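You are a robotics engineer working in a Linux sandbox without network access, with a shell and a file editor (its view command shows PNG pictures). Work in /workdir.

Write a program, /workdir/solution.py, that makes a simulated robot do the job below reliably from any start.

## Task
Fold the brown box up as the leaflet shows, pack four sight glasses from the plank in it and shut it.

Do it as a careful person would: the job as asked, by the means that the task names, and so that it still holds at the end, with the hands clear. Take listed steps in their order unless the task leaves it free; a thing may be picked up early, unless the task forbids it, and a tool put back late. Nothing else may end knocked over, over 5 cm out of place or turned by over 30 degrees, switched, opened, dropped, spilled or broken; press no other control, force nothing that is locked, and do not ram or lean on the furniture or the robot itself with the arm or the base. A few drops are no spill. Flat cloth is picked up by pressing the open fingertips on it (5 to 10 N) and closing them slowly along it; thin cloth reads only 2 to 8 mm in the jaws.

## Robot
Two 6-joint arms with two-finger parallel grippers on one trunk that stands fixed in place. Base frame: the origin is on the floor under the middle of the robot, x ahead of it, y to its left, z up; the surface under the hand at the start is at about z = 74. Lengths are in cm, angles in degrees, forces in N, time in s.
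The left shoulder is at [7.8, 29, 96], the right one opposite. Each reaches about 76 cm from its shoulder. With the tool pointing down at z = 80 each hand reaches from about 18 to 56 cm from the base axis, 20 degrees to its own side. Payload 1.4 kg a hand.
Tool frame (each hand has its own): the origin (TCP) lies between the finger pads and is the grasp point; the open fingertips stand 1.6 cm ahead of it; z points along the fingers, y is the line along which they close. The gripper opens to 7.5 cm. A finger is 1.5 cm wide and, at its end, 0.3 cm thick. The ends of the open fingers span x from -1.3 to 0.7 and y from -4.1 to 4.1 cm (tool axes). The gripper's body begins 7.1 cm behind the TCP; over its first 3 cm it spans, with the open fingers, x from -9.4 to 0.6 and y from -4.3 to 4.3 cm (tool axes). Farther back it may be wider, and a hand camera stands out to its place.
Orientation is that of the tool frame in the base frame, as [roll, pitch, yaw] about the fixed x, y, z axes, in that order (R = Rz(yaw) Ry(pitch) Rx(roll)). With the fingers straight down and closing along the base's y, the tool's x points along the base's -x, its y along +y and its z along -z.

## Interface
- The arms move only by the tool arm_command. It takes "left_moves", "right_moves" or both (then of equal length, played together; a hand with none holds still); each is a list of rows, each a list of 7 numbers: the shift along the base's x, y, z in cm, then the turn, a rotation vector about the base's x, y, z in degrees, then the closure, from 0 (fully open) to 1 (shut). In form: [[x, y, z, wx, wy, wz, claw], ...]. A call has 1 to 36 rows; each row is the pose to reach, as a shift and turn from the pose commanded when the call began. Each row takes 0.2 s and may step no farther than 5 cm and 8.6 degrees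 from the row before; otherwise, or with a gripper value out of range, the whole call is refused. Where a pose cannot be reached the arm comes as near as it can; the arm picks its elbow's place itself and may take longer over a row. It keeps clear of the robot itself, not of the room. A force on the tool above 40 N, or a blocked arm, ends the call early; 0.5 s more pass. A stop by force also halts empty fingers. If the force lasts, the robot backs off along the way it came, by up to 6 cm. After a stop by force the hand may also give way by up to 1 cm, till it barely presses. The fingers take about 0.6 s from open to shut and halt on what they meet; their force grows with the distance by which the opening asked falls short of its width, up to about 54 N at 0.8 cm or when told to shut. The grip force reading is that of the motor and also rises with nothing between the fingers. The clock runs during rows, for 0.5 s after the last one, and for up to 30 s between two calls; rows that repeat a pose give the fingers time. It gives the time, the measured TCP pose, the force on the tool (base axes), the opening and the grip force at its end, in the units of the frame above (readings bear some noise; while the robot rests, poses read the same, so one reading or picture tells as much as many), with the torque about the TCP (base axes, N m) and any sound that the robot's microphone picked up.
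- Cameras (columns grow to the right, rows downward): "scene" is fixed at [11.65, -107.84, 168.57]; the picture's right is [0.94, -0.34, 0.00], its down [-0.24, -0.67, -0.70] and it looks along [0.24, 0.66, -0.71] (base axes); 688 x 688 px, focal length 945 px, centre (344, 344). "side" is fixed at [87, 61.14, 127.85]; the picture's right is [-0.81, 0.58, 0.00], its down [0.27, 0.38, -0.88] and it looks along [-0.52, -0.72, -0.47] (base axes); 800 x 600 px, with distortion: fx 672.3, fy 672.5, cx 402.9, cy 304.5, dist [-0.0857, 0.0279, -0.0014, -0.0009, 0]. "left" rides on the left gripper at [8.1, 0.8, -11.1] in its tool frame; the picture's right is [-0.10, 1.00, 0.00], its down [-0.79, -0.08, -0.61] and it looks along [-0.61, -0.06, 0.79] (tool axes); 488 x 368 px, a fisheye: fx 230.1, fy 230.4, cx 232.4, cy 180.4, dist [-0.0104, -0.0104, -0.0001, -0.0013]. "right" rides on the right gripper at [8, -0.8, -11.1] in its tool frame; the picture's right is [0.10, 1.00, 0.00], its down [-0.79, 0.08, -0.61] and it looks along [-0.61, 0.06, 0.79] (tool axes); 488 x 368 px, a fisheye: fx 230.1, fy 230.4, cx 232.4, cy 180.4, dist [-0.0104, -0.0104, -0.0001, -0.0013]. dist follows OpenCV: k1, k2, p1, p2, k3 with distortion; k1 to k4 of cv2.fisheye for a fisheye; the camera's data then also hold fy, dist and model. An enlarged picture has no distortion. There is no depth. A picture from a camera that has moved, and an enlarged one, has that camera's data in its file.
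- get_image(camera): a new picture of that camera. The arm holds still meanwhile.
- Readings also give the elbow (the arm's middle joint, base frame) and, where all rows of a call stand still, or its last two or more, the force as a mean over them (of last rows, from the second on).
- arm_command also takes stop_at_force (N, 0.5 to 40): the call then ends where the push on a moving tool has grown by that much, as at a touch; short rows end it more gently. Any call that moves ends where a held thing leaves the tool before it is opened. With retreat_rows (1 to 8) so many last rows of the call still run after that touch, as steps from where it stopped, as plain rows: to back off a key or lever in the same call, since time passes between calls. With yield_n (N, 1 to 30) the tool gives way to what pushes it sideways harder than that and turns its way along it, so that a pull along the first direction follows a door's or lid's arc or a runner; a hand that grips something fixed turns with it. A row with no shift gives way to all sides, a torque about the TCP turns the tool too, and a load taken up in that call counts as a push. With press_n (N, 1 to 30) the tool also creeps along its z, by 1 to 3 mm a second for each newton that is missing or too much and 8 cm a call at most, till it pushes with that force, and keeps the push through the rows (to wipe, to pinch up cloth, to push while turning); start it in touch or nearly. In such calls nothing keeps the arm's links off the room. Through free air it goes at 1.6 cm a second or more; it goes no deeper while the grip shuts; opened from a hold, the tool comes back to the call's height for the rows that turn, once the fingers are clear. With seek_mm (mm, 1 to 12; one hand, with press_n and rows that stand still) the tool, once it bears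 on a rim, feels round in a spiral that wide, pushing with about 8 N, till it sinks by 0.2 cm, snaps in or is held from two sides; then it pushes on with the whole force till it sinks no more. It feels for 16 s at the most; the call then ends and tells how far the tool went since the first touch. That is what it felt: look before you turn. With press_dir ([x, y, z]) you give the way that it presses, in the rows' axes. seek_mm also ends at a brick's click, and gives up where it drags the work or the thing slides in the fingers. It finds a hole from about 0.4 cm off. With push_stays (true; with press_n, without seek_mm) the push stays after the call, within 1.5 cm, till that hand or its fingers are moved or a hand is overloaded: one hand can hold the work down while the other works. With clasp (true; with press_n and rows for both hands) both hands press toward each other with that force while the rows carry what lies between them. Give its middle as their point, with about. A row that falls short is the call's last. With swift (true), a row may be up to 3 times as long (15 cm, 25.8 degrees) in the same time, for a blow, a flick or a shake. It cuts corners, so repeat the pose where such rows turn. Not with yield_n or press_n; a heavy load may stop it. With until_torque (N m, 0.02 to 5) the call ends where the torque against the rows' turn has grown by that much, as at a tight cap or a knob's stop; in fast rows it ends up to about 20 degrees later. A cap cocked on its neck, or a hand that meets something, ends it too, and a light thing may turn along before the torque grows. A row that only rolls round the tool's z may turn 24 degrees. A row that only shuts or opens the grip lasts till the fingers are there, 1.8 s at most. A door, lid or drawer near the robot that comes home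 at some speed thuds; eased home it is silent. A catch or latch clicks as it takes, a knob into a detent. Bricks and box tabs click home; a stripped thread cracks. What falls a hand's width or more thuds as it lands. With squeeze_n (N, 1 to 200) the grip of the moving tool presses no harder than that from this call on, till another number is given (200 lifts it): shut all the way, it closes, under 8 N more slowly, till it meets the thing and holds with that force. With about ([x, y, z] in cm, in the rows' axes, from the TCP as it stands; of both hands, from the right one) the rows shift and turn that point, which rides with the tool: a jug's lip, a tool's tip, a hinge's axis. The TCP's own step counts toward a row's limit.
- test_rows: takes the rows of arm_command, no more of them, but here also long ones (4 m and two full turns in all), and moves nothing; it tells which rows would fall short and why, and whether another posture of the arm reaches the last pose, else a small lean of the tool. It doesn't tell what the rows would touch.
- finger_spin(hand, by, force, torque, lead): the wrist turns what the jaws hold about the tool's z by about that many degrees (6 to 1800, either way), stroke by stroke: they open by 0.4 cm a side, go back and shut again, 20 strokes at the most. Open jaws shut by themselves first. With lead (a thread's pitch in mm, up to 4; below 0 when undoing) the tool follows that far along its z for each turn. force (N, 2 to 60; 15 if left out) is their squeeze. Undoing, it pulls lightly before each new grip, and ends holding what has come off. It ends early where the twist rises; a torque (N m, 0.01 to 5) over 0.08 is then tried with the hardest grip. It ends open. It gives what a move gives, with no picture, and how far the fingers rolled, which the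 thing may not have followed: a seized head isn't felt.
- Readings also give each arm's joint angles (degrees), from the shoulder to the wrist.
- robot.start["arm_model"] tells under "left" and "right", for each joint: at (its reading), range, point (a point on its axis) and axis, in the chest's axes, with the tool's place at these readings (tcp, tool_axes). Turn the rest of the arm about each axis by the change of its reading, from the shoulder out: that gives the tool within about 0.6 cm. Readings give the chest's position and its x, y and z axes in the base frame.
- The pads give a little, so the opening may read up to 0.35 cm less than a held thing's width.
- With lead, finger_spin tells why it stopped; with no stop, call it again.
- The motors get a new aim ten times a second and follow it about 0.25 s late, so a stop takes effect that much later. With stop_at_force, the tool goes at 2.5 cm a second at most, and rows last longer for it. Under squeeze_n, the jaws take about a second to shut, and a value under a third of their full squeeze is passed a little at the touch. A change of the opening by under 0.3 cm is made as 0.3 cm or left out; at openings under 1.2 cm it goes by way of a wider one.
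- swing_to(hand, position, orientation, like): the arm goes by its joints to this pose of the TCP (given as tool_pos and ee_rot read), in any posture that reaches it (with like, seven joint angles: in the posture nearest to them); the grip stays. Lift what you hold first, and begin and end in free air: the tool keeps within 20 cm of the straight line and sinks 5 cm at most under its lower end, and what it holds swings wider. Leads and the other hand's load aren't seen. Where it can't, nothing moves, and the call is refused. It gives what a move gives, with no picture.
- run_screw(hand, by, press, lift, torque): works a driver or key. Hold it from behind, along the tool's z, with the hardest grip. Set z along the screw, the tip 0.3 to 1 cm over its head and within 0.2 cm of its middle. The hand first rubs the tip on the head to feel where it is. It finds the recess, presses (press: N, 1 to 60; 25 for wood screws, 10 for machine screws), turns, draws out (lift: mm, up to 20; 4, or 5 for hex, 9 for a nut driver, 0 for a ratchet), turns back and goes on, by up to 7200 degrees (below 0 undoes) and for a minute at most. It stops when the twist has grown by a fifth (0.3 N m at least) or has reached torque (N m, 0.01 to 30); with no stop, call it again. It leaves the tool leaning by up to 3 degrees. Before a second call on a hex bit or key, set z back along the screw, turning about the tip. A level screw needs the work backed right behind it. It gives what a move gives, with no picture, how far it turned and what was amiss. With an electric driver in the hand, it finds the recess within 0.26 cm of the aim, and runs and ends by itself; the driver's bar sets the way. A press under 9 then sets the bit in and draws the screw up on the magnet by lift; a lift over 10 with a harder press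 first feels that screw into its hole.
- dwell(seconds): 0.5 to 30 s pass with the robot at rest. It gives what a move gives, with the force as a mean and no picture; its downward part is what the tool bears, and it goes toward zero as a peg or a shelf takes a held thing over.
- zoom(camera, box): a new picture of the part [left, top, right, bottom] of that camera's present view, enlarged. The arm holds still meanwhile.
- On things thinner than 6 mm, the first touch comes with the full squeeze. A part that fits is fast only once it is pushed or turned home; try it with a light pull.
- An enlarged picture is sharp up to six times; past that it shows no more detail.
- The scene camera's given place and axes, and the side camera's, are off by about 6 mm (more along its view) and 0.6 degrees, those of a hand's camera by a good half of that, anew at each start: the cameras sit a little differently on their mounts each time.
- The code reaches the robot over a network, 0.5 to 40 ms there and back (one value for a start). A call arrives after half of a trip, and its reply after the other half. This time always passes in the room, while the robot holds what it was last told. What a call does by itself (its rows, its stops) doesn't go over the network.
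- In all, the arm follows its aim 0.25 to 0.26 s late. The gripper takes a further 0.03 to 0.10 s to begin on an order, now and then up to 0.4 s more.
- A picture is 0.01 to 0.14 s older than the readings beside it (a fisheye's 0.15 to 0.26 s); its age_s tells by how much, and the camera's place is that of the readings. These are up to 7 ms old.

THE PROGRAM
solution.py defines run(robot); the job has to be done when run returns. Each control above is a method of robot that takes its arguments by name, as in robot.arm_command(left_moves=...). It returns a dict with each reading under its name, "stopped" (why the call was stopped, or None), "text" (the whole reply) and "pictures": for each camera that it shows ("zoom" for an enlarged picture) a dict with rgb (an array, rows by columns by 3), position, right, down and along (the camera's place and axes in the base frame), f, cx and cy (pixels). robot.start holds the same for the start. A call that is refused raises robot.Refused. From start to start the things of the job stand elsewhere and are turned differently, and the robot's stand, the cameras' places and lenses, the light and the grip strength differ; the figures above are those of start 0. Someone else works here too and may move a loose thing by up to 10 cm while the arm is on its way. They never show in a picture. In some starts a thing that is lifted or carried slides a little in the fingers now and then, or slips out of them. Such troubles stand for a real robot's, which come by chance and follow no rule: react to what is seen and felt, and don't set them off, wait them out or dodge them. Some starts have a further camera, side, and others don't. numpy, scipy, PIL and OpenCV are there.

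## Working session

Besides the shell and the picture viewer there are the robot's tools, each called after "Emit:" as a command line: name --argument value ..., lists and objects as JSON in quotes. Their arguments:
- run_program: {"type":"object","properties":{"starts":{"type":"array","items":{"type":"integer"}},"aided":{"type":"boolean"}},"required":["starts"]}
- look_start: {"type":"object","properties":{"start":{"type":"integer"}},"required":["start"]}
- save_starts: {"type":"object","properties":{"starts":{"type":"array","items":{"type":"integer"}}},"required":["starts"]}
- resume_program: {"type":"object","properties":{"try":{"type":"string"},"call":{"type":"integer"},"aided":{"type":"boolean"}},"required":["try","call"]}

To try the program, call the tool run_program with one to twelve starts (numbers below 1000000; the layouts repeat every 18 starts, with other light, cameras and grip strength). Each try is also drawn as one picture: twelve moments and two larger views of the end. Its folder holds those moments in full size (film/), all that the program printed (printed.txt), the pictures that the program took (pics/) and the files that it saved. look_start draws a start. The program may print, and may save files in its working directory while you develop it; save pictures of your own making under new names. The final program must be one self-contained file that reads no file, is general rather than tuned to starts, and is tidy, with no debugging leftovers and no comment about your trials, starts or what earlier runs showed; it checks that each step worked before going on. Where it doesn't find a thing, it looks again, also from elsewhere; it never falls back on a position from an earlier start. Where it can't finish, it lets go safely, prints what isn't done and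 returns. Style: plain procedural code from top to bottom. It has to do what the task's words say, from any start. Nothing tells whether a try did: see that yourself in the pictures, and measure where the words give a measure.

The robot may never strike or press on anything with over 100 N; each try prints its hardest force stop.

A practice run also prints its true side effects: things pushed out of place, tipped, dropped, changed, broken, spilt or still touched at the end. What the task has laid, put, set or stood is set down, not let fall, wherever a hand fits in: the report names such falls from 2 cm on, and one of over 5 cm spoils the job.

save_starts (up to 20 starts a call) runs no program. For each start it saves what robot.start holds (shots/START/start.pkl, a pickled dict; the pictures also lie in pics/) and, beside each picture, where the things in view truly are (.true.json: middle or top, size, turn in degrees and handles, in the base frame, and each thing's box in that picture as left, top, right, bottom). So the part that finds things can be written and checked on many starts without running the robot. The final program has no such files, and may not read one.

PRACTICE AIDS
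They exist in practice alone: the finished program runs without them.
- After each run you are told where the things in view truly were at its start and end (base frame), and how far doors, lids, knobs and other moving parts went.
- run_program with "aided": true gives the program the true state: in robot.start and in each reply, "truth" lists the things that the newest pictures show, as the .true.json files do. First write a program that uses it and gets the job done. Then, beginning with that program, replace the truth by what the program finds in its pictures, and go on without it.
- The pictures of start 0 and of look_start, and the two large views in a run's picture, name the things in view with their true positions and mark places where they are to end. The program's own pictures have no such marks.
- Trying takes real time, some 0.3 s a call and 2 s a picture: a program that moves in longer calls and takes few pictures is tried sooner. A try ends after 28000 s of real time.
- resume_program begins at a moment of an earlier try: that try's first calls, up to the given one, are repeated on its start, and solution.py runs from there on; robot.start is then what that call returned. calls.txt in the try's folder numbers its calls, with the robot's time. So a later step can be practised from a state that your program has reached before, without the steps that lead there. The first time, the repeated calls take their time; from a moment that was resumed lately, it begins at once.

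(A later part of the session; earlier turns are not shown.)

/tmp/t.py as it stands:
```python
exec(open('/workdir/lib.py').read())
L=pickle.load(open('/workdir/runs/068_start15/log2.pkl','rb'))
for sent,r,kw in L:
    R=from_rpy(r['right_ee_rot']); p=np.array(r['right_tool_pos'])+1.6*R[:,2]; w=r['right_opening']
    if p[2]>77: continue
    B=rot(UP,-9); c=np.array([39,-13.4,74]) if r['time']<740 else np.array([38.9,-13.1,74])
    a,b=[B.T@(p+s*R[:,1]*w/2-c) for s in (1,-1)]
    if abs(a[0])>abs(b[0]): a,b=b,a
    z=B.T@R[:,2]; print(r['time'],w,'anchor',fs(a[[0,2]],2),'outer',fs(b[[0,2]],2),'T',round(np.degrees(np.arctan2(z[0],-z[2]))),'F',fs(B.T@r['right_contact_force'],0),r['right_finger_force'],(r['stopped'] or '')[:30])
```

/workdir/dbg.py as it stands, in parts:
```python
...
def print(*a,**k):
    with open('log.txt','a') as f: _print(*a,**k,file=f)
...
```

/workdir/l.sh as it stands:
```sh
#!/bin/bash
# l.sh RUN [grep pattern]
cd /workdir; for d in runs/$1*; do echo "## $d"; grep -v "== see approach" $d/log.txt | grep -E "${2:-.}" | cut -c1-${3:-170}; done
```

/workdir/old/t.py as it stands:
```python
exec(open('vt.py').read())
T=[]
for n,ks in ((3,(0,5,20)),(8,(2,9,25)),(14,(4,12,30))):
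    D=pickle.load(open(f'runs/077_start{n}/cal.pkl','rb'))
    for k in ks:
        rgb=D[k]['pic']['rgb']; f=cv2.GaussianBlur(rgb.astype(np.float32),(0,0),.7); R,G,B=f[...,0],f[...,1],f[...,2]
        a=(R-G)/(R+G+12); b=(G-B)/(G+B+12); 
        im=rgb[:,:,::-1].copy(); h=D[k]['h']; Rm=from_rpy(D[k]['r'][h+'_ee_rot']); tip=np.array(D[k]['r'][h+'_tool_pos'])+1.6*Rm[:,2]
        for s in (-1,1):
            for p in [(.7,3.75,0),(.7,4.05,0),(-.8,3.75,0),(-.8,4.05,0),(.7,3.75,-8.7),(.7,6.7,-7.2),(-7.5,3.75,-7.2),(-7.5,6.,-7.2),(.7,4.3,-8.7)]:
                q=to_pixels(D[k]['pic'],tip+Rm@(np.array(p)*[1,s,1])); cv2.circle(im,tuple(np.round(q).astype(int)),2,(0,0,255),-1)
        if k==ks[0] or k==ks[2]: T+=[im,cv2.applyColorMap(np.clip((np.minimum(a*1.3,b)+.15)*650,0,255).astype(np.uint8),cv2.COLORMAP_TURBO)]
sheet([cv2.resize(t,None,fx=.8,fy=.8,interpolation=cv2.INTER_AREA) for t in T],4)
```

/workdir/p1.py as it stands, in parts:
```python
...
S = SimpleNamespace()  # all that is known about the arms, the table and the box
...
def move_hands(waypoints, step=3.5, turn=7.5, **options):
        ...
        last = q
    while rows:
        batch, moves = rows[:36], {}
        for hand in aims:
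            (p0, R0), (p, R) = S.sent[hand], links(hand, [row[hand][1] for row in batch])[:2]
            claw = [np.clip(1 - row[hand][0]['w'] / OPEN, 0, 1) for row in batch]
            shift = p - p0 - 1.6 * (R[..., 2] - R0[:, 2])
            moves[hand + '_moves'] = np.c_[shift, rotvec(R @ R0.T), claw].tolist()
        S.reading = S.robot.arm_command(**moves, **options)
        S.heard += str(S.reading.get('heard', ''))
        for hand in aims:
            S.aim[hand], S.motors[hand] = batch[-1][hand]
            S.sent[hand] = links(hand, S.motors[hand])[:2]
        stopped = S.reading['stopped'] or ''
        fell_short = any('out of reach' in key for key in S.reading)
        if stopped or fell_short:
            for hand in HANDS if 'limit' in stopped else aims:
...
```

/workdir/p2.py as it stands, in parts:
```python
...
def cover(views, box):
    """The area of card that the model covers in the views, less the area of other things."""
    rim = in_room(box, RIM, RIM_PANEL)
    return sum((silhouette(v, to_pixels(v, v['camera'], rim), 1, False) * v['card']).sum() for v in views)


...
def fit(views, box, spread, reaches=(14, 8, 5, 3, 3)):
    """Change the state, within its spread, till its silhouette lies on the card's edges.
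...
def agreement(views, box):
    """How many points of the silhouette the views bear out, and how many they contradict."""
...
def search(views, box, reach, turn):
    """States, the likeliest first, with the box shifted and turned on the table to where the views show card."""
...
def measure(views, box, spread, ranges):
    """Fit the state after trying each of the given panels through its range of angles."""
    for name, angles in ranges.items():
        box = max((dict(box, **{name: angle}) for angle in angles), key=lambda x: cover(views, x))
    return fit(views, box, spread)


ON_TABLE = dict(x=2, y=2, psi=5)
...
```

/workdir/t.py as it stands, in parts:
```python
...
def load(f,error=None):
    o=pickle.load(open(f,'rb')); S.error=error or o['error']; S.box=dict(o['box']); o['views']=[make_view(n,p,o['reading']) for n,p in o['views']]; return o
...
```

```bash
cd /workdir; ./l.sh 090_start1 . 150 | head -150
```

```text
## runs/090_start1
-- calibrate() done #42 t71 cpu 8
== see drag_blank:1059 #66 t105 box 43.2 -16.4 19 (e -0.92 -0.09 0.1)
prise level -1.6 w 6.73 g 15.4 6.61/23 6.31/24 3.72/19
== see raise_wall:1169 #99 t137 box 43.1 -16.4 19 (e -1.06 -0.24 -0.0) N 14(17) Nbe 8(0)
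== see drag_blank:1059 #123 t159 box 38.7 -17.6 22 (e -0.93 -0.16 -0.4) Nbe 8(0)
bend 15 gap 2.4 w 5.97 5.78/19 5.28/16 4.26/15 == held #149 t185 box 39.5 -17.3 22 (e -1.72 -0.48 -0.5) N 57
== see raise_wall:1169 #153 t188 box 39.8 -17.2 21 (e -1.17 -0.17 0.0) N 30(38) Nbe 8(0)
   STOP 178 stopped in row 2 (right hand): the held thing left the tool; raise_side_walls:1175 raise_wall:1164 bend_wall:1143
bend 40 gap 3.2 w 6.19 5.66/23 4.48/16 3.31/14 2.62/27 2.24/23 1.52/24 == held #183 t223 box 41.1 -16.5 20 (e -2.43 -0.85 1.0) N 111 Nbe 4
== see raise_wall:1169 #187 t226 box 41.1 -16.5 20 (e -1.08 -0.24 -0.0) N 65(69) Nbe 7(0)
bend 68 gap 4.5 w 5.09 4.14/22 3.19/16 2.43/17 2.36/22 == held #216 t261 box 41.3 -16.4 20 (e -1.21 -0.36 -0.0) N 140 Nfe -13 Nbe -14
== see raise_wall:1169 #220 t264 box 41.2 -16.4 20 (e -1.07 -0.23 0.0) N 83(87) Nfe 1(0) Nbe -0(0)
  pinch r -8.11 -1.98 1.36 |e 0.2 0.0 -0.0 |r 0 -1 0 |F -0 -0 1 | 0.23 52.1
== see shift_box:1071 #246 t288 box 40.0 -18.1 -3 (e -0.94 -0.13 0.0)
prise level -2.2 w 6.46 g 16.1 6.38/25 6.12/26 3.46/26
== see raise_wall:1169 #286 t329 box 40.0 -18.1 -3 (e -0.70 -0.35 0.1) F 8(9) Fbe 4(0)
bend 9 gap 2.3 w 6.23 6.16/21 5.85/22 3.91/13 == held #312 t354 box 39.5 -18.1 -2 (e -0.24 -0.26 -1.0) F 25
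== see raise_wall:1169 #316 t357 box 39.5 -18.1 -2 (e -0.79 -0.18 -0.7)
bend 22 gap 2.6 w 6.27 5.97/21 5.32/21 3.84/16 3.04/19 2.74/20 2.17/19 1.6/20 1.18/20 == held #348 t396 box 39.3 -18.1 -2 (e -0.60 -0.21 -0.7) F 124 F
== see raise_wall:1169 #352 t399 box 39.3 -18.1 -2 (e -0.79 -0.18 -0.7) F 72(71) Fbe 4(0)
bend 72 gap 4.5 w 5.09 4.26/20 3.23/25 2.28/23 2.09/21 == held #385 t438 box 38.6 -18.2 -2 (e -0.07 -0.17 -0.7) F 145 Ffe -24 Fbe -24
== see raise_wall:1169 #389 t440 box 38.6 -18.1 -2 (e -0.78 -0.21 -0.8) F 86(86) Ffe -9(0) Fbe -9(0)
-- raise_side_walls() done #394 t444 cpu 10
  pinch l -8.62 6.09 1.22 |e -0.3 0.1 -0.2 |r 0 1 -0 |F -1 2 1 | 0.23 52.0
  ear r 6.93 5.46 1.23 |e 1.5 0.1 -0.1 |r -0 -3 1 |F -3 -1 0 | 3.61 0.0
== bent #406 t476 box 37.7 -18.9 -4 tilt 1 F 70 Ffe 165
  ear r 7.04 -5.03 1.32 |e 1.6 0.4 0.0 |r 1 -3 0 |F -2 -0 0 | 3.65 0.1
== bent #412 t492 box 38.0 -18.3 -2 (e -0.40 -0.00 -0.8) F 76 N 86 Ffe 83 Fbe 170
  ear r -6.25 -5.35 1.04 |e -0.8 0.0 -0.3 |r -0 2 -0 |F 3 -3 0 | 3.61 0.1
== bent #419 t504 box 38.4 -18.1 -2 (e -0.80 -0.20 -0.8) Fbe 86 Nbe 158
  pinch r 8.00 -3.87 1.32 |e -0.3 0.1 -0.1 |r 0 1 -0 |F -3 -0 0 | 0.23 52.0
  ear l -6.40 5.14 1.21 |e -0.9 -0.2 -0.1 |r -1 2 -1 |F -1 3 1 | 3.61 0.0
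== bent #435 t532 box 38.1 -18.1 -2 (e -0.71 -0.21 -0.0) F 84 N 81 Nfe 158
== see turn_ears_in:1216 #442 t542 box 38.0 -18.1 -2 (e -0.91 -0.12 -0.5) N 76(87) Nfe 80(83)
-- turn_ears_in() done #442 t542 cpu 5
  pinch r 7.98 -3.82 1.36 |e -0.4 0.2 -0.0 |r 0 1 0 |F -2 -0 0 | 0.23 52.2
== under #461 t564 box 37.9 -18.5 -3 tilt 18 F 90 bk 16
== 90 #464 t569 box 38.0 -17.6 0 (e -0.73 -0.62 -2.2) Ffe 90 Nfe 92 fr 91 top 9 in 6 bk 1
   l -3.73 8.75 7.18 |e 0.3 0.1 0.2 |r 0 -1 1 |F -1 6 3 | 0.0 37.0
== over #466 t571 box 38.0 -17.7 0 (e -0.73 -0.52 -2.2) N 79 Ffe 109 Nfe 102 top 50 in 14
   l -3.76 5.74 6.55 |e 0.2 0.2 0.0 |r 1 -0 0 |F -1 5 4 | 5.17 0.1
== (5, 4.9) #468 t572 box 38.0 -17.7 0 (e -0.73 -0.52 -2.2) N 85 Nfe 104 top 67 in 23
   l -3.78 5.38 5.03 |e 0.2 0.4 0.1 |r 1 -1 0 |F -3 7 10 | 5.17 0.0
== (5, 3.4) #470 t574 box 38.0 -17.7 0 (e -0.73 -0.52 -2.2) Ffe 90 Nfe 94 top 73 in 39
   l -3.68 4.92 3.71 |e 0.3 -0.1 0.3 |r 0 -1 0 |F -1 1 3 | 4.26 1.4
== (5.5, 2.1) #472 t575 box 38.0 -17.7 0 (e -0.73 -0.52 -2.2) N 90 top 97
   l -3.76 5.64 2.43 |e 0.2 0.1 0.3 |r 0 -1 -0 |F -1 4 5 | 3.31 1.5
== (6.3, 1.4) #474 t576 box 38.0 -17.7 0 (e -0.73 -0.52 -2.2) in 56
   l -3.74 6.65 1.82 |e 0.3 0.3 0.4 |r 1 -1 -0 |F -1 3 7 | 2.36 3.0
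== shut #476 t578 box 38.1 -17.7 0 (e -0.83 -0.52 -2.2) Nfe 90 top 69 in 111
   l -3.47 8.54 1.95 |e 0.5 0.2 0.5 |r 1 -2 1 |F -2 4 5 | 0.84 52.3
-- fold_front() done #478 t580 cpu 1
== see click_tabs:1260 #486 t593 box 38.5 -14.2 -4 (e -0.99 -0.05 -0.8) top 68(75) in 112(105)
   heard click, click click_tabs:1268
== sq 15 #503 t616 box 38.0 -13.6 -8 (e -0.49 -0.65 3.2) top 89 in 92
   r 6.95 8.38 4.47 |e -0.1 -0.1 -0.2 |r -0 0 -1 |F 0 -0 16 | 0.0 40.6
== sq 40 #506 t619 box 37.9 -13.5 -9 (e -0.39 -0.75 4.2)
   r 6.93 8.38 4.47 |e -0.2 -0.1 -0.2 |r -0 0 -1 |F 1 1 16 | 0.0 39.6
-- click_tabs() done #511 t635 cpu 5
  pinch l 0.01 8.23 1.55 |e 0.0 -0.1 -0.1 |r -0 0 -0 |F -2 1 1 | 0.87 51.9
far wing 13.2 [ 49.  -4.   0. -33.  30.] [-1.  0.  0.]
== see crease_flap:1353 #528 t656 box 46.0 -10.2 -33 tilt 29
  far wing r 9.78 -25.40 0.30 |e -0.2 -0.0 0.1 |r 0 -0 -0 |F 3 -0 -0 | 0.23 27.4
== rolled #536 t673 box 46.3 -10.1 -33 tilt 29 Fw 117
near wing 8.1 [ 51.  -0.   0. -11.  27.] [-0.9  0.4 -0. ]
== see crease_flap:1353 #547 t691 box 49.9 -7.7 -11 tilt 27
  near wing r -9.84 -25.38 0.01 |e 0.2 -0.0 -0.0 |r 0 -0 -0 |F 0 -0 -1 | 0.23 51.8
== rolled #556 t707 box 49.9 -7.5 -10 tilt 27 lid -4 tk -24 Nw 116
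tuck 14.5 [ 48. -10.   0.  -2.  22.] [-0.7  0.7 -0. ]
== see crease_flap:1353 #568 t726 box 48.2 -18.1 -2 tilt 22 tk -9(0) Nw 58(56)
  tuck r 0.10 -31.03 -0.20 |e 0.1 -0.2 0.2 |r 0 0 -0 |F -1 2 0 | 0.23 27.8
== rolled #578 t746 box 48.1 -17.8 -2 tilt 21 lid -1 tk 112 Fw 58
-- crease_lid() done #588 t766 cpu 6
== held #612 t790 box 38.5 -11.6 -8 tilt 1 Nw 172
-- flatten_wing(-1) done #613 t793 cpu 0
   STOP 632 stopped in row 4 (right hand): the force on the tool passed  flatten_wing:1390
== held #634 t814 box 38.7 -11.6 -8 (e -1.01 -0.21 -0.2) Fw 120
-- flatten_wing(1) done #635 t817 cpu 1
  pinch r 0.37 8.58 1.76 |e 0.4 0.2 0.2 |r 1 -1 0 |F 1 2 0 | 0.87 51.3
== pitched #649 t838 box 38.7 -19.5 -10 tilt 79 Nbe 89 bk 79
== see bend_back_wall:1409 #656 t850 box 38.3 -11.4 -9 (e -0.92 -0.17 -0.4) Nbe 81(83) bk 26(24) Fw 66(95)
-- bend_back_wall() done #656 t850 cpu 1
== see survey_glasses:1430 #661 t856 box 38.3 -11.4 -9 (e -0.58 0.12 -0.5) in 94(92) Fw 66(95)
glasses [] [[54.6, 9.9, 75.8], [46.8, 10.2, 75.8], [38.2, 9.7, 75.8], [30.3, 10.2, 75.8]]
['l22:3.7'] glass error -0.90 0.35 0.00   glass l -10.87 20.96 1.39 |e 0.1 -0.1 0.0 |r -0 0 -0 |F -2 -0 1 | 5.17 24.4
  set l 3.40 -3.38 0.87 |e 0.1 0.0 0.0 |r 0 -0 -0 |F -4 4 3 | 5.17 24.4
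== see survey_glasses:1430 #682 t885 box 38.3 -11.4 -9 (e -0.60 -0.01 -0.5) Fw 66(95)
glasses [[3.7, -3.0]] [[54.6, 9.7, 75.8], [46.8, 10.2, 75.8], [38.2, 9.9, 75.8]]
['l12:3.8'] glass error -1.10 0.20 0.00   glass l -3.16 21.97 1.35 |e 0.0 -0.0 -0.0 |r -0 -0 0 |F -0 -1 2 | 5.13 24.6
  set l -3.31 -3.67 1.06 |e -0.0 -0.3 0.2 |r -0 0 -0 |F -1 2 5 | 5.13 25.2
== see survey_glasses:1430 #704 t915 box 38.3 -11.4 -9 (e -0.60 0.00 -0.4) Fw 66(95)
glasses [[3.7, -3.0], [-3.0, -3.5]] [[54.6, 9.7, 75.8], [46.8, 10.2, 75.8]]
['l22:3.7'] glass error -1.15 0.20 0.00   glass l 4.88 22.87 1.20 |e 0.1 -0.1 -0.1 |r -0 -0 -0 |F -4 1 1 | 5.13 24.6
  set l 3.43 3.00 0.96 |e 0.1 -0.1 0.1 |r 0 -0 -0 |F 0 -0 0 | 5.13 24.2
== see survey_glasses:1430 #726 t944 box 38.3 -11.4 -9 (e -0.55 0.10 -0.5) Fw 66(95)
glasses [[3.9, 3.1], [-2.9, -3.5], [3.7, -3.0]] [[54.7, 9.9, 75.8]]
['l17:3.8'] glass error -1.20 0.10 0.00   glass l 12.74 23.88 1.33 |e 0.1 -0.0 -0.0 |r -0 -0 0 |F -2 1 2 | 5.13 24.2
  set l -3.26 3.24 1.16 |e 0.0 0.1 0.3 |r 0 -0 -0 |F -2 0 7 | 5.13 24.2
== see survey_glasses:1430 #751 t974 box 38.4 -11.4 -9 (e -0.66 0.04 -0.4) Fw 66(95)
glasses [[-2.8, 3.1], [3.7, 3.2], [-2.9, -3.6], [3.7, -2.9]] []
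-- pack_glasses() done #751 t974 cpu 8
== up #771 t1000 box 38.5 -11.0 -10 (e -0.89 -0.52 0.5) Fbe 89 Nbe 89 bk 86 lid 5
   r 0.75 -9.00 7.58 |e 0.8 0.0 0.1 |r 0 -3 -0 |F -2 -0 1 | 0.0 37.4
== L20 19 #774 t1002 box 38.5 -11.0 -10 (e -0.89 -0.52 0.5) bk 91 lid 14
   r 0.22 -7.56 8.42 |e 0.2 -0.0 0.1 |r -1 -1 -0 |F -1 -3 -1 | 0.0 37.3
== L40 39 #776 t1003 box 38.5 -11.0 -10 (e -0.89 -0.52 0.5) lid 34
   r -0.11 -5.44 8.89 |e -0.1 -0.1 0.0 |r -1 -1 -0 |F 1 -4 -2 | 0.0 37.4
== L55 54 #779 t1005 box 38.6 -10.4 -11 (e -0.99 -1.12 1.5) Fbe 104 Nbe 103 lid 45 Fw 59
   r -0.23 -2.75 9.06 |e -0.2 -0.1 0.1 |r -0 1 -1 |F -1 -11 12 | 0.0 36.8
TROUBLE the lid jams ['shut_lid:1597', 'raise_lid:1569']
== end #780 t1005 box 38.6 -10.4 -11 (e -0.99 -1.12 1.5)
```

```bash
cd /workdir; sed -n '305,322p;328,350p;428,446p' runs/090_start0/trace.txt | sed -E 's/raise_side_walls:[0-9]+ raise_wall:[0-9]+ //; s/ l [-0-9. ]+F [-0-9 ]+w [0-9.]+ g [0-9.]+ \|//; s/arm_command //' | cut -c1-120; ./l.sh 090_start2 "prise|bend|STOP|raise_wall" 150
```

```text
305 bend_wall:1128 land:353 trim:322 r 46.9 -24.1 79.8 F -3 -0 0 w 7.48 g 0.0
306 bend_wall:1128 land:354 r 47.4 -24.0 76.7 F -0 1 2 w 7.48 g 0.0
307 bend_wall:1128 land:355 trim:322 r 46.8 -24.1 76.3 F 2 1 -2 w 7.48 g 0.1
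308 bend_wall:1128 land:355 trim:322 r 46.7 -24.0 76.5 F 0 -0 -1 w 7.48 g 0.0
309 bend_wall:1128 land:356 touch_down:329 r 46.7 -24.1 76.4 F 2 0 -0 w 7.48 g 0.1
310 bend_wall:1128 land:356 touch_down:329 r 46.9 -24.1 76.3 F 2 -0 1 w 7.48 g 0.0
311 bend_wall:1128 land:356 touch_down:329 r 46.9 -24.0 76.2 F -1 0 1 w 7.48 g 0.2
312 bend_wall:1128 land:356 touch_down:329 r 46.9 -24.1 76.0 F -0 -0 2 w 7.48 g 0.0
313 bend_wall:1128 land:356 touch_down:329 r 46.9 -24.1 75.9 F -1 0 3 w 7.48 g 0.0
314 bend_wall:1129 press:337 r 46.9 -24.0 75.7 F 0 2 19 w 7.48 g 0.8
315 bend_wall:1132 r 46.8 -24.0 75.7 F 1 2 19 w 7.19 g 0.4
316 bend_wall:1132 r 46.6 -24.0 75.7 F 1 2 22 w 6.8 g 0.6
317 bend_wall:1132 r 46.5 -23.9 75.7 F -3 0 21 w 6.6 g 9.8
318 bend_wall:1137 r 45.8 -23.9 75.9 F 4 2 18 w 6.42 g 9.6
319 bend_wall:1137 r 44.8 -23.9 75.7 F 4 1 11 w 5.06 g 1.1
320 bend_wall:1137 r 42.9 -24.0 74.9 F 5 1 16 w 2.66 g 0.0
321 get_image bend_wall:1147 peek:1641 
322 r 46.6 -24.2 82.4 F -1 -0 -2 w 7.48 g 0.0
328 dwell stand_over:1093 approach:972 see:1660 see:667 look:1655 look:528 wait:311 r 42.8 -24.5 82.9 F -1 -0 -1 w 7.48 
329 get_image stand_over:1093 approach:972 see:1660 see:667 look:1655 look:529 
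330 get_image stand_over:1093 approach:972 see:1660 see:667 look:1655 look:529 
331 bend_wall:1128 land:352 r 45.0 -23.7 80.2 F -3 -0 -0 w 7.48 g 0.1
332 bend_wall:1128 land:353 trim:322 r 44.9 -23.6 79.9 F 0 0 2 w 7.48 g 0.0
333 bend_wall:1128 land:354 r 44.7 -23.7 76.7 F 0 0 1 w 7.48 g 0.1
334 bend_wall:1128 land:355 trim:322 r 44.7 -23.9 76.6 F -4 -0 0 w 7.48 g 0.0
335 bend_wall:1128 land:356 touch_down:329 r 44.7 -23.8 76.5 F -0 -0 2 w 7.48 g 0.1
336 bend_wall:1128 land:356 touch_down:329 r 44.7 -23.7 76.3 F 0 0 1 w 7.48 g 0.0
337 bend_wall:1128 land:356 touch_down:329 r 44.7 -23.8 76.1 F -0 0 2 w 7.48 g 0.1
338 bend_wall:1128 land:356 touch_down:329 r 44.7 -23.8 75.9 F -1 0 1 w 7.48 g 0.0
339 bend_wall:1128 land:356 touch_down:329 r 44.6 -23.7 75.8 F -2 -1 7 w 7.48 g 0.0
340 bend_wall:1129 press:337 r 44.6 -23.7 75.7 F 1 2 20 w 7.48 g 0.0
341 bend_wall:1132 r 44.5 -23.7 75.7 F 1 2 20 w 7.17 g 0.1
342 bend_wall:1132 r 44.3 -23.7 75.7 F 0 2 21 w 6.78 g 0.0
343 bend_wall:1132 r 44.2 -23.7 75.7 F 1 1 20 w 6.58 g 4.6
344 bend_wall:1132 r 44.3 -23.7 75.7 F 1 1 19 w 6.16 g 4.9
345 bend_wall:1132 r 44.3 -23.7 75.7 F 2 1 23 w 5.92 g 8.0
346 bend_wall:1137 r 43.7 -23.8 75.8 F 5 1 15 w 5.1 g 6.0
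347 bend_wall:1137 r 41.6 -23.8 75.5 F 1 2 19 w 3.96 g 5.5
348 bend_wall:1137 r 41.1 -23.9 75.0 F 5 -1 21 w 3.87 g 13.4
349 get_image bend_wall:1147 peek:1641 
350 r 45.0 -23.6 82.5 F 1 1 -1 w 7.48 g 0.1
428 bend_wall:1128 land:352 r 37.0 -23.2 79.9 F -3 -1 1 w 7.48 g 0.1
429 bend_wall:1128 land:354 r 37.0 -23.1 76.8 F 0 -0 0 w 7.48 g 0.0
430 bend_wall:1128 land:355 trim:322 r 37.0 -23.1 76.7 F -2 -1 0 w 7.48 g 0.0
431 bend_wall:1128 land:356 touch_down:329 r 37.1 -23.1 76.6 F 1 1 1 w 7.48 g 0.0
432 bend_wall:1128 land:356 touch_down:329 r 37.1 -23.1 76.3 F -1 0 1 w 7.48 g 0.0
433 bend_wall:1128 land:356 touch_down:329 r 37.1 -23.1 76.2 F -3 0 1 w 7.48 g 0.0
434 bend_wall:1128 land:356 touch_down:329 r 37.1 -23.1 76.0 F 0 1 1 w 7.48 g 0.1
435 bend_wall:1128 land:356 touch_down:329 r 37.1 -23.1 75.8 F -1 -0 3 w 7.48 g 0.0
436 bend_wall:1128 land:356 touch_down:329 r 37.1 -23.1 75.8 F 1 0 6 w 7.48 g 0.0
437 bend_wall:1129 press:337 r 37.1 -23.0 75.7 F -2 0 17 w 7.5 g 0.3
438 bend_wall:1129 press:342 r 37.1 -23.0 75.7 F 0 1 19 w 7.48 g 0.1
439 bend_wall:1132 r 36.9 -23.0 75.7 F 1 0 22 w 7.17 g 0.2
440 bend_wall:1132 r 36.8 -23.0 75.7 F 0 1 21 w 6.78 g 0.2
441 bend_wall:1132 r 36.6 -23.1 75.7 F 1 2 23 w 6.47 g 0.0
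442 bend_wall:1132 r 36.6 -23.1 75.7 F -0 0 20 w 6.2 g 7.1
443 bend_wall:1137 r 35.6 -23.4 75.7 F 4 2 22 w 5.7 g 8.7
444 bend_wall:1137 r 34.8 -23.5 75.6 F 6 1 12 w 4.44 g 2.2
445 bend_wall:1137 r 35.2 -23.3 75.7 F -1 -0 4 w 4.18 g 1.3
446 r 37.8 -23.0 82.2 F -0 -0 -1 w 7.48 g 0.0
## runs/090_start2
prise level -1.6 w 7.08 g 14.9 7.0/24 5.57/22 2.38/21
== see raise_wall:1169 #97 t137 box 43.6 -16.4 10 (e 0.11 0.20 -0.2) N 4(6)
bend 24 gap 2.6 w 6.66 6.58/20 5.29/17 3.16/18 2.69/21 2.24/21 1.79/20 1.32/22 == held #124 t171 box 44.2 -16.2 10 (e -0.41 0.09 -0.2) N 15
== see raise_wall:1169 #128 t174 box 44.2 -16.2 10 (e 0.15 0.23 -0.4)
bend 12 gap 2.4 w 6.33 6.13/21 4.98/14 3.89/16 == held #178 t221 box 38.7 -17.2 12 (e -0.83 -0.13 1.0) N 50
== see raise_wall:1169 #182 t224 box 38.8 -17.2 12 (e 0.03 0.12 0.0) N 22(31)
bend 32 gap 2.9 w 6.72 6.3/22 5.6/22 3.7/17 3.28/24 2.86/21 2.44/21 1.99/22 1.46/20 == held #209 t258 box 38.8 -17.2 12 (e 0.21 0.12 -0.0) N 138 Nfe -
== see raise_wall:1169 #213 t261 box 38.8 -17.2 12 (e 0.07 0.24 0.0) N 82(85) Nfe 0(0) Nbe 0(0)
prise level -2.2 w 6.3 g 13.4 6.24/25 5.96/24 2.46/22
== see raise_wall:1169 #271 t320 box 39.0 -18.3 -3 (e 0.41 0.11 0.3) F 10(14) Fbe 5(0)
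bend 13 gap 2.4 w 5.6 5.49/18 5.18/19 3.92/15 == held #298 t346 box 37.1 -18.4 -2 (e 2.27 0.20 -0.8) F 42
== see raise_wall:1169 #302 t349 box 37.1 -18.3 -2 (e 0.43 0.23 0.5) F 22(25)
bend 23 gap 2.6 w 6.27 5.96/19 4.87/12 3.84/15 3.67/19 3.05/25 2.69/29 2.52/29 2.52/28 == held #335 t389 box 34.8 -18.4 0 (e 2.67 0.26 -1.6) F 66
== see raise_wall:1169 #339 t392 box 34.2 -18.4 0 (e 0.47 0.14 -0.2) F 29(30)
   STOP 395 stopped in row 2 (right hand): the force on the tool passed  raise_side_walls:1178 raise_wall:1164 bend_wall:1137
== see raise_wall:1169 #399 t449 box 35.9 -18.3 0 (e 0.11 0.33 -0.2) F 56(52)
bend 53 gap 4.0 w 4.37 4.06/22 3.05/17 1.34/10 1.76/17 == held #434 t490 box 34.8 -18.3 1 (e 1.17 0.27 -1.2) F 137 Ffe -5 Fbe -5
== see raise_wall:1169 #438 t492 box 34.8 -18.3 1 (e 0.38 0.12 -0.2) F 81(81) Ffe -0(0) Fbe 0(0)
== see bend_back_wall:1409 #715 t927 box 37.6 -12.0 -9 (e 0.20 0.18 0.3) Fbe 84(83) Nbe 85(83) top 83(88) bk 25(24) Fw 94(95)
-- bend_back_wall() done #715 t927 cpu 1
```

```bash
cd /workdir; cat t.py x1.py; cat dry.py | head -70
```

```text
import os,glob,pickle,json,time,sys
for f in ('p1.py','p2.py','p3.py'): exec(compile(open('/workdir/'+f).read(),f,'exec'))
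np.set_printoptions(precision=2,suppress=True,linewidth=170)
S.error={n:np.zeros(15) for n in (*HANDS,'scene')}
S.gain={}
FLAT=dict(x=0.,y=0.,z=0.,psi=0.,pitch=0.,roll=0.,**dict.fromkeys(PANELS,0.))
def fs(v,n=1): return ' '.join(f'{x:.{n}f}' for x in v)
def draw(view,x,txt='',s=1.):
    im=cv2.resize(view['picture']['rgb'][:,:,::-1],None,fx=s,fy=s,interpolation=cv2.INTER_CUBIC); i,px,n=outline(view,x)
    if len(i):
        ok,d=card_edges(view,px,n,2)
        for p,k in zip(px,ok): cv2.circle(im,tuple(np.round((p*s-.5)*8).astype(int)),6,(255,255,0) if k else (0,0,255),-1,shift=3)
    cv2.putText(im,txt,(5,im.shape[0]-8),0,.45,(0,255,255),1); return im
def sheet(T,c=4):
    h,w=T[0].shape[:2]; T=[cv2.resize(t,(w,h),interpolation=cv2.INTER_AREA) for t in T]
    T=T+[T[0]*0]*(-len(T)%c); cv2.imwrite('/workdir/view/a.png',np.vstack([np.hstack(T[i:i+c]) for i in range(0,len(T),c)]))
def shot(n):
    s=pickle.load(open(f'/workdir/shots/{n}/start.pkl','rb')); th={t['name']:t for f in glob.glob(f'/workdir/shots/{n}/pics/*.true.json') for t in json.load(open(f))['things']}
    return s,th
def load(f,error=None):
    o=pickle.load(open(f,'rb')); S.error=error or o['error']; S.box=dict(o['box']); o['views']=[make_view(n,p,o['reading']) for n,p in o['views']]; return o
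def load_cp(f):
    s,d=pickle.load(open(f,'rb')); vars(S).update(s); return d
exec(open('/workdir/t.py').read())
T=[]
for f in sys.argv[1:]:
    o=load(f); print(f,o['where'][-60:],{k:round(float(v),1) for k,v in S.box.items() if v},o['true'])
    for v in o['views']:
        print(v['name'],agreement([v],S.box)); T.append(draw(v,S.box,v['name']+' '+f[-8:],1.3))
sheet(T,3)
"""dry.py 'steps' starts... : kinematic dry run"""
exec(open('/workdir/t.py').read())
import traceback
def fs(v,n=1): return ' '.join(f'{x:.{n}f}' for x in v)
for f in sorted(glob.glob('p[4-9].py')): exec(compile(open(f).read(),f,'exec'))
def where(): return ' '.join(f'{f.name}:{f.lineno}' for f in traceback.extract_stack() if f.filename[:2] in ('p4','p5','p6','p7'))
worst={}
class Fake:
    class Refused(Exception): pass
    def __init__(s,start): s.start=start; s.r={k:v for k,v in start.items() if k not in ('pictures','arm_model')}; s.r['stopped']=None
    def arm_command(s,**k):
        q={}
        for h in HANDS:
            p,R=read_pose(h,s.r); m=k.get(h+'_moves')
            if not m: continue
            m=np.array(m); Rs=from_rotvec(m[:,3:6])@R; tcp=p-1.6*R[:,2]+m[:,:3]; q[h]=solve(h,tcp+1.6*Rs[...,2],Rs,0)
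            s.r[h+'_tool_pos']=list(tcp[-1]); s.r[h+'_ee_rot']=list(Rotation.from_matrix(Rs[-1]).as_euler('xyz',degrees=True)); s.r[h+'_opening']=max(OPEN*(1-m[-1,6]),.5); s.r[h+'_finger_force']=0
            w=where(); a=worst.setdefault((w,h),[9,9,0]); rr=reach_room(h,q[h]); a[2]=q[h][np.argmin(rr)] if rr.min()<a[0] else a[2]; a[0]=min(a[0],rr.min()); a[1]=min(a[1],arm_gap(h,q[h],OPEN*(1-m[:,6].mean())).min())
        return dict(s.r)
    def dwell(s,**k): return dict(s.r)
def see(*a,**k): return []
def peek(*a): pass
def show(*a): pass
def touch_down(hand): move(hand,dict(p=S.aim[hand]['p']-UP))
def press(hand,n,tries=0): move(hand,dict(F=n*UP)); S.heard+='click click'
def trim(*a): pass
def keep_pressing(hand,n): return n*UP
def load_centre(h): return ZERO
_pw,_bw=prise_wall,bend_wall
def prise_wall(s,e): _pw(s,e); S.box[SIDES[s]]=15; S.box['x']-=s
def bend_wall(s,e,d): _bw(s,e,d); S.box[SIDES[s]]+=33; S.box['x']-=s
_print=print
exec(open('dry_extra.py').read())
for n in sys.argv[2:]:
    st,th=shot(n); t=th['brown box']; S.error={n:np.zeros(15) for n in (*HANDS,'scene','side')}
    views=[make_view(k,p,st) for k,p in st['pictures'].items()]
    begin(Fake(st)); S.box.update(x=t['centre'][0],y=t['centre'][1],z=0.,psi=t['yaw']%360-180); map_table(views); TH=th
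    real=glob.glob(f'runs/*_start{n}/cp*calibrate*')
    if real: s=pickle.load(open(sorted(real)[-1],'rb'))[0]; S.clear,S.edge=s['clear'],s['edge']
    else:
        cells=np.stack([*np.indices(MAP_SHAPE)*MAP_STEP+MAP_ORIGIN[:,None,None]],-1); gl=[t['centre'][:2] for f in glob.glob(f'shots/{n}/pics/*.true.json') for t in json.load(open(f))['things'] if t['name']=='sight glass']
        pl=[t['centre'][:2] for f in glob.glob(f'shots/{n}/pics/*.true.json') for t in json.load(open(f))['things'] if 'plug' in t['name']]
        d=cdist(cells.reshape(-1,2),gl).min(1)-4.5
        if pl: d=np.minimum(d,cdist(cells.reshape(-1,2),pl).min(1)-1)
        d=np.minimum(d,S.edge+39-cells[...,0].ravel())
        S.clear=np.float32(d.clip(0).reshape(MAP_SHAPE))
    worst.clear(); out=[]; print=lambda *a,**k:out.extend(a) if type(a[0])==list or a[0] in FLAPS else 0
    park('right')
    for step in sys.argv[1].split(';'):
        try: exec(step)
        except Trouble as e: out.append(f'TROUBLE {e} {[f"{f.name}:{f.lineno}" for f in traceback.extract_tb(e.__traceback__)][2:]}'); break
        out.append(fs([S.box[k] for k in ('x','y','psi')],0)+' |')
    print=_print; print(n,'edge',S.edge,*out)
    for (w,h),a in worst.items():
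        if a[0]<1.5 or a[1]<.8: print('     ',h[0],fs(a[:2]),w,'q',fs(a[2],0))
```

```bash
cd /workdir; cat > y1.py <<'E'
exec(open('/workdir/t.py').read())
import re
def old(views,box,name): return measure(views,box,{**ON_TABLE,name:15},{name:range(0,100,7)})
def new(views,box,name):
    sp={**ON_TABLE,name:15,name+' back ear':6,name+' front ear':3}; tries=[]
    for a in (8,30,55,80):
        x,_,sure=fit(views,dict(box,**{name:a}),sp); g,b=agreement(views,x); tries.append((g-2*b,x,sure,g,b,cover(views,x)))
    return tries
for f in sorted(glob.glob(sys.argv[1])):
    o=pickle.load(open(f,'rb'))
    if 'raise_wall' not in o['where'] or 'drag' in o['where']: continue
    o=load(f); ln=int(re.search(r'raise_side_walls:(\d+)',o['where']).group(1)); name='near' if o['box']['far']==0 and (o['box']['near']<70 or o['stale']['far']<2) and not (o['box']['near']>74 and 'stand_over' in o['where']) else 'far'
    T=o['stale']; x,_,s=old(o['views'],S.box,name); tr=new(o['views'],S.box,name)
    print(f[5:15],f[-8:-4],name[0],'H' if 'stand_over' in o['where'] else '-',f"true {T[name]:.0f} ear {T[name+' back ear']:.0f} old {x[name]:.0f} |",' | '.join(f"{t[1][name]:.0f} {t[1][name+' back ear']:.0f} {t[3]}/{t[4]} {t[5]-max(u[5] for u in tr):.0f}" for t in tr))
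E
export OMP_NUM_THREADS=1; (python3 y1.py 'runs/090_start[03]/look*' > /tmp/a &  python3 y1.py 'runs/090_start[2]/look*' > /tmp/b; wait); cat /tmp/a /tmp/b
```

```text
090_start0 0071 n H true 0 ear 0 old -4 | -2 -4 360/5 0 | 38 0 287/84 -945 | 41 0 271/81 -920 | 80 0 204/181 -4024
090_start0 0099 n - true 5 ear 6 old 6 | 8 -1 329/2 0 | 25 -4 317/48 -230 | 36 -2 294/66 -405 | 79 -2 205/180 -3723
090_start0 0130 n H true 5 ear 6 old 1 | 1 1 403/1 0 | 34 2 334/66 -587 | 38 1 312/70 -592 | 75 0 250/193 -4621
090_start0 0163 n - true 19 ear 14 old 16 | 15 -1 380/13 -355 | 16 -0 387/12 -363 | 28 7 357/4 0 | 78 -1 258/179 -3617
090_start0 0170 n H true 19 ear 14 old 15 | 13 0 496/2 0 | 14 1 508/1 -10 | 16 4 505/2 -27 | 75 -1 300/195 -4665
090_start0 0195 n - true 35 ear 14 old 33 | 32 1 273/1 0 | 33 0 272/2 -28 | 34 0 271/2 0 | 80 0 159/171 -5312
090_start0 0202 n H true 35 ear 14 old 33 | 33 3 431/8 -18 | 33 3 422/8 -26 | 33 3 423/10 0 | 73 -1 273/220 -2697
090_start0 0237 n - true 80 ear 4 old 95 | 8 0 223/228 -9779 | 31 0 226/148 -8858 | 60 2 414/66 -4791 | 83 4 400/0 0
090_start0 0244 f H true 0 ear 1 old 10 | 9 -1 370/11 0 | 14 0 372/23 -526 | 73 -2 276/74 -1157 | 74 -2 283/75 -1086
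090_start0 0271 f H true 0 ear 1 old 3 | 4 0 506/0 0 | 6 -2 511/0 -49 | 22 -1 448/73 -382 | 92 2 394/13 -5734
090_start0 0299 f - true 9 ear 6 old 12 | 13 -2 550/2 0 | 13 -3 547/1 -19 | 15 -3 552/1 -40 | 81 0 408/22 -4721
090_start0 0303 f H true 9 ear 6 old 14 | 14 3 537/2 0 | 15 3 546/2 -25 | 16 3 541/1 -51 | 82 -2 377/17 -7675
090_start0 0325 f - true 18 ear 6 old 71 | 14 7 436/1 -1 | 15 7 419/1 -34 | 17 6 427/1 0 | 73 -2 275/26 -7499
090_start0 0330 f H true 18 ear 6 old 18 | 17 7 533/2 0 | 20 5 527/2 -16 | 21 4 544/2 -24 | 69 1 402/37 -5213
090_start0 0353 f - true 20 ear 6 old 18 | 13 4 351/1 0 | 15 4 351/1 -22 | 49 1 356/72 -3472 | 22 5 275/0 -20
090_start0 0360 f H true 20 ear 6 old 18 | 18 5 396/3 -24 | 19 5 408/4 0 | 21 6 392/2 -20 | 76 0 325/30 -6135
090_start0 0383 f - true 24 ear 6 old 24 | 19 5 406/2 -232 | 21 4 403/2 -124 | 24 6 380/1 0 | 54 1 276/66 -3110
090_start0 0388 f H true 24 ear 6 old 22 | 22 6 431/2 0 | 23 6 414/2 -6 | 24 6 428/2 -13 | 57 2 290/67 -2113
090_start0 0420 f - true 30 ear 6 old 52 | 19 1 283/1 -349 | 30 5 244/0 -16 | 31 6 257/0 0 | 51 4 130/57 -1564
090_start0 0422 f - true 30 ear 6 old 47 | 21 0 350/5 -92 | 22 5 361/0 0 | 36 3 323/1 -452 | 42 1 286/0 -650
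090_start0 0427 f H true 30 ear 6 old 32 | 19 4 329/2 -107 | 32 5 317/2 -15 | 35 5 321/2 0 | 48 2 237/35 -482
090_start0 0449 f - true 34 ear 6 old 36 | 15 2 317/1 -300 | 35 5 329/0 0 | 35 5 327/0 -18 | 36 6 319/0 -7
090_start0 0455 f H true 34 ear 6 old 36 | 12 3 338/4 -346 | 36 6 350/0 -42 | 37 6 348/0 -41 | 38 6 348/0 0
090_start0 0481 f - true 73 ear 5 old 101 | 8 0 85/273 -12399 | 30 0 72/261 -13879 | 55 0 75/216 -9348 | 75 6 244/2 0
090_start0 0483 f - true 73 ear 5 old 77 | 7 0 172/122 -2323 | 30 0 167/116 -2191 | 55 0 168/60 -1342 | 77 6 229/0 0
090_start0 0488 f H true 73 ear 5 old 76 | 8 0 179/255 -7397 | 31 0 168/237 -7076 | 76 6 275/3 0 | 76 6 275/3 -12
090_start3 0074 n H true 0 ear 0 old 1 | 2 -4 690/3 0 | 2 -4 692/3 -14 | 41 0 498/83 -745 | 80 -2 435/169 -4161
090_start3 0107 n - true 6 ear 6 old 38 | 8 1 650/4 0 | 8 1 643/4 -5 | 37 -1 517/69 -435 | 45 -2 471/72 -535
090_start2 0070 n H true 0 ear 0 old 1 | 2 -3 698/4 0 | 28 0 654/31 -314 | 30 -0 641/30 -282 | 82 -2 483/81 -3804
090_start2 0097 n - true 4 ear 1 old 6 | 7 -3 625/3 0 | 19 -3 589/5 -136 | 27 -0 603/9 -212 | 77 -2 433/87 -3414
090_start2 0102 n H true 4 ear 1 old 24 | 7 -3 706/3 0 | 8 -4 699/3 -22 | 25 -2 660/12 -180 | 79 -2 491/81 -3704
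090_start2 0128 n - true 15 ear 1 old 17 | 14 -0 600/0 0 | 16 0 604/0 -1 | 17 -0 607/0 -15 | 80 0 378/70 -7045
090_start2 0156 n H true 15 ear 1 old 12 | 12 0 567/0 -123 | 34 3 526/1 -47 | 37 3 523/3 0 | 71 0 461/8 -3854
090_start2 0182 n - true 22 ear 1 old 31 | 22 0 504/0 -253 | 26 0 502/0 -206 | 32 -0 459/0 -70 | 36 2 432/0 0
090_start2 0186 n H true 22 ear 1 old 32 | 19 3 625/0 -212 | 25 3 624/0 -244 | 34 4 564/0 -94 | 38 3 552/1 0
090_start2 0213 n - true 82 ear 0 old 85 | 8 0 386/104 -8011 | 30 0 378/90 -8059 | 85 2 470/0 -23 | 85 2 470/0 0
090_start2 0217 f H true 0 ear 1 old -0 | -0 -0 540/0 0 | 0 -0 545/0 -23 | 44 -0 439/143 -2126 | 87 0 395/52 -798
090_start2 0239 f H true 0 ear 1 old 2 | 3 -2 744/1 0 | 4 -3 739/1 -30 | 24 -1 624/100 -431 | 85 4 571/19 -5119
090_start2 0271 f - true 10 ear 5 old 14 | 14 1 732/1 0 | 14 1 730/1 -10 | 74 0 557/35 -3904 | 75 0 565/33 -3977
090_start2 0276 f H true 10 ear 5 old 13 | 14 2 739/1 -8 | 14 2 743/1 0 | 73 -0 584/33 -5997 | 74 -0 584/28 -6206
090_start2 0302 f - true 22 ear 5 old 25 | 23 1 671/1 -15 | 23 1 671/0 -1 | 24 1 671/0 0 | 55 0 595/51 -4236
090_start2 0307 f H true 22 ear 5 old 23 | 23 4 730/0 -31 | 24 4 729/0 -10 | 25 3 720/0 0 | 52 -1 583/66 -2521
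090_start2 0339 f - true 29 ear 5 old 30 | 27 3 473/0 0 | 28 3 458/0 -29 | 33 1 435/0 -23 | 30 2 462/0 -72
090_start2 0368 f H true 29 ear 5 old 31 | 30 4 700/2 -30 | 31 4 711/2 0 | 32 3 707/1 -7 | 51 2 611/57 -1378
090_start2 0399 f - true 56 ear 5 old 52 | 30 0 449/69 -2648 | 42 0 472/33 -1557 | 52 5 504/2 0 | 52 5 512/1 -4
090_start2 0406 f H true 56 ear 5 old 53 | 32 2 454/77 -2353 | 53 5 515/3 -13 | 53 5 534/3 -4 | 53 5 528/2 0
090_start2 0438 f - true 81 ear 0 old 81 | -12 4 376/81 -6667 | -11 3 379/91 -6750 | 81 0 425/0 -25 | 81 0 418/0 0
090_start2 0464 f H true 80 ear 0 old 79 | 2 2 656/137 -7159 | 3 2 645/137 -7244 | 79 1 678/4 -33 | 79 1 684/4 0
```

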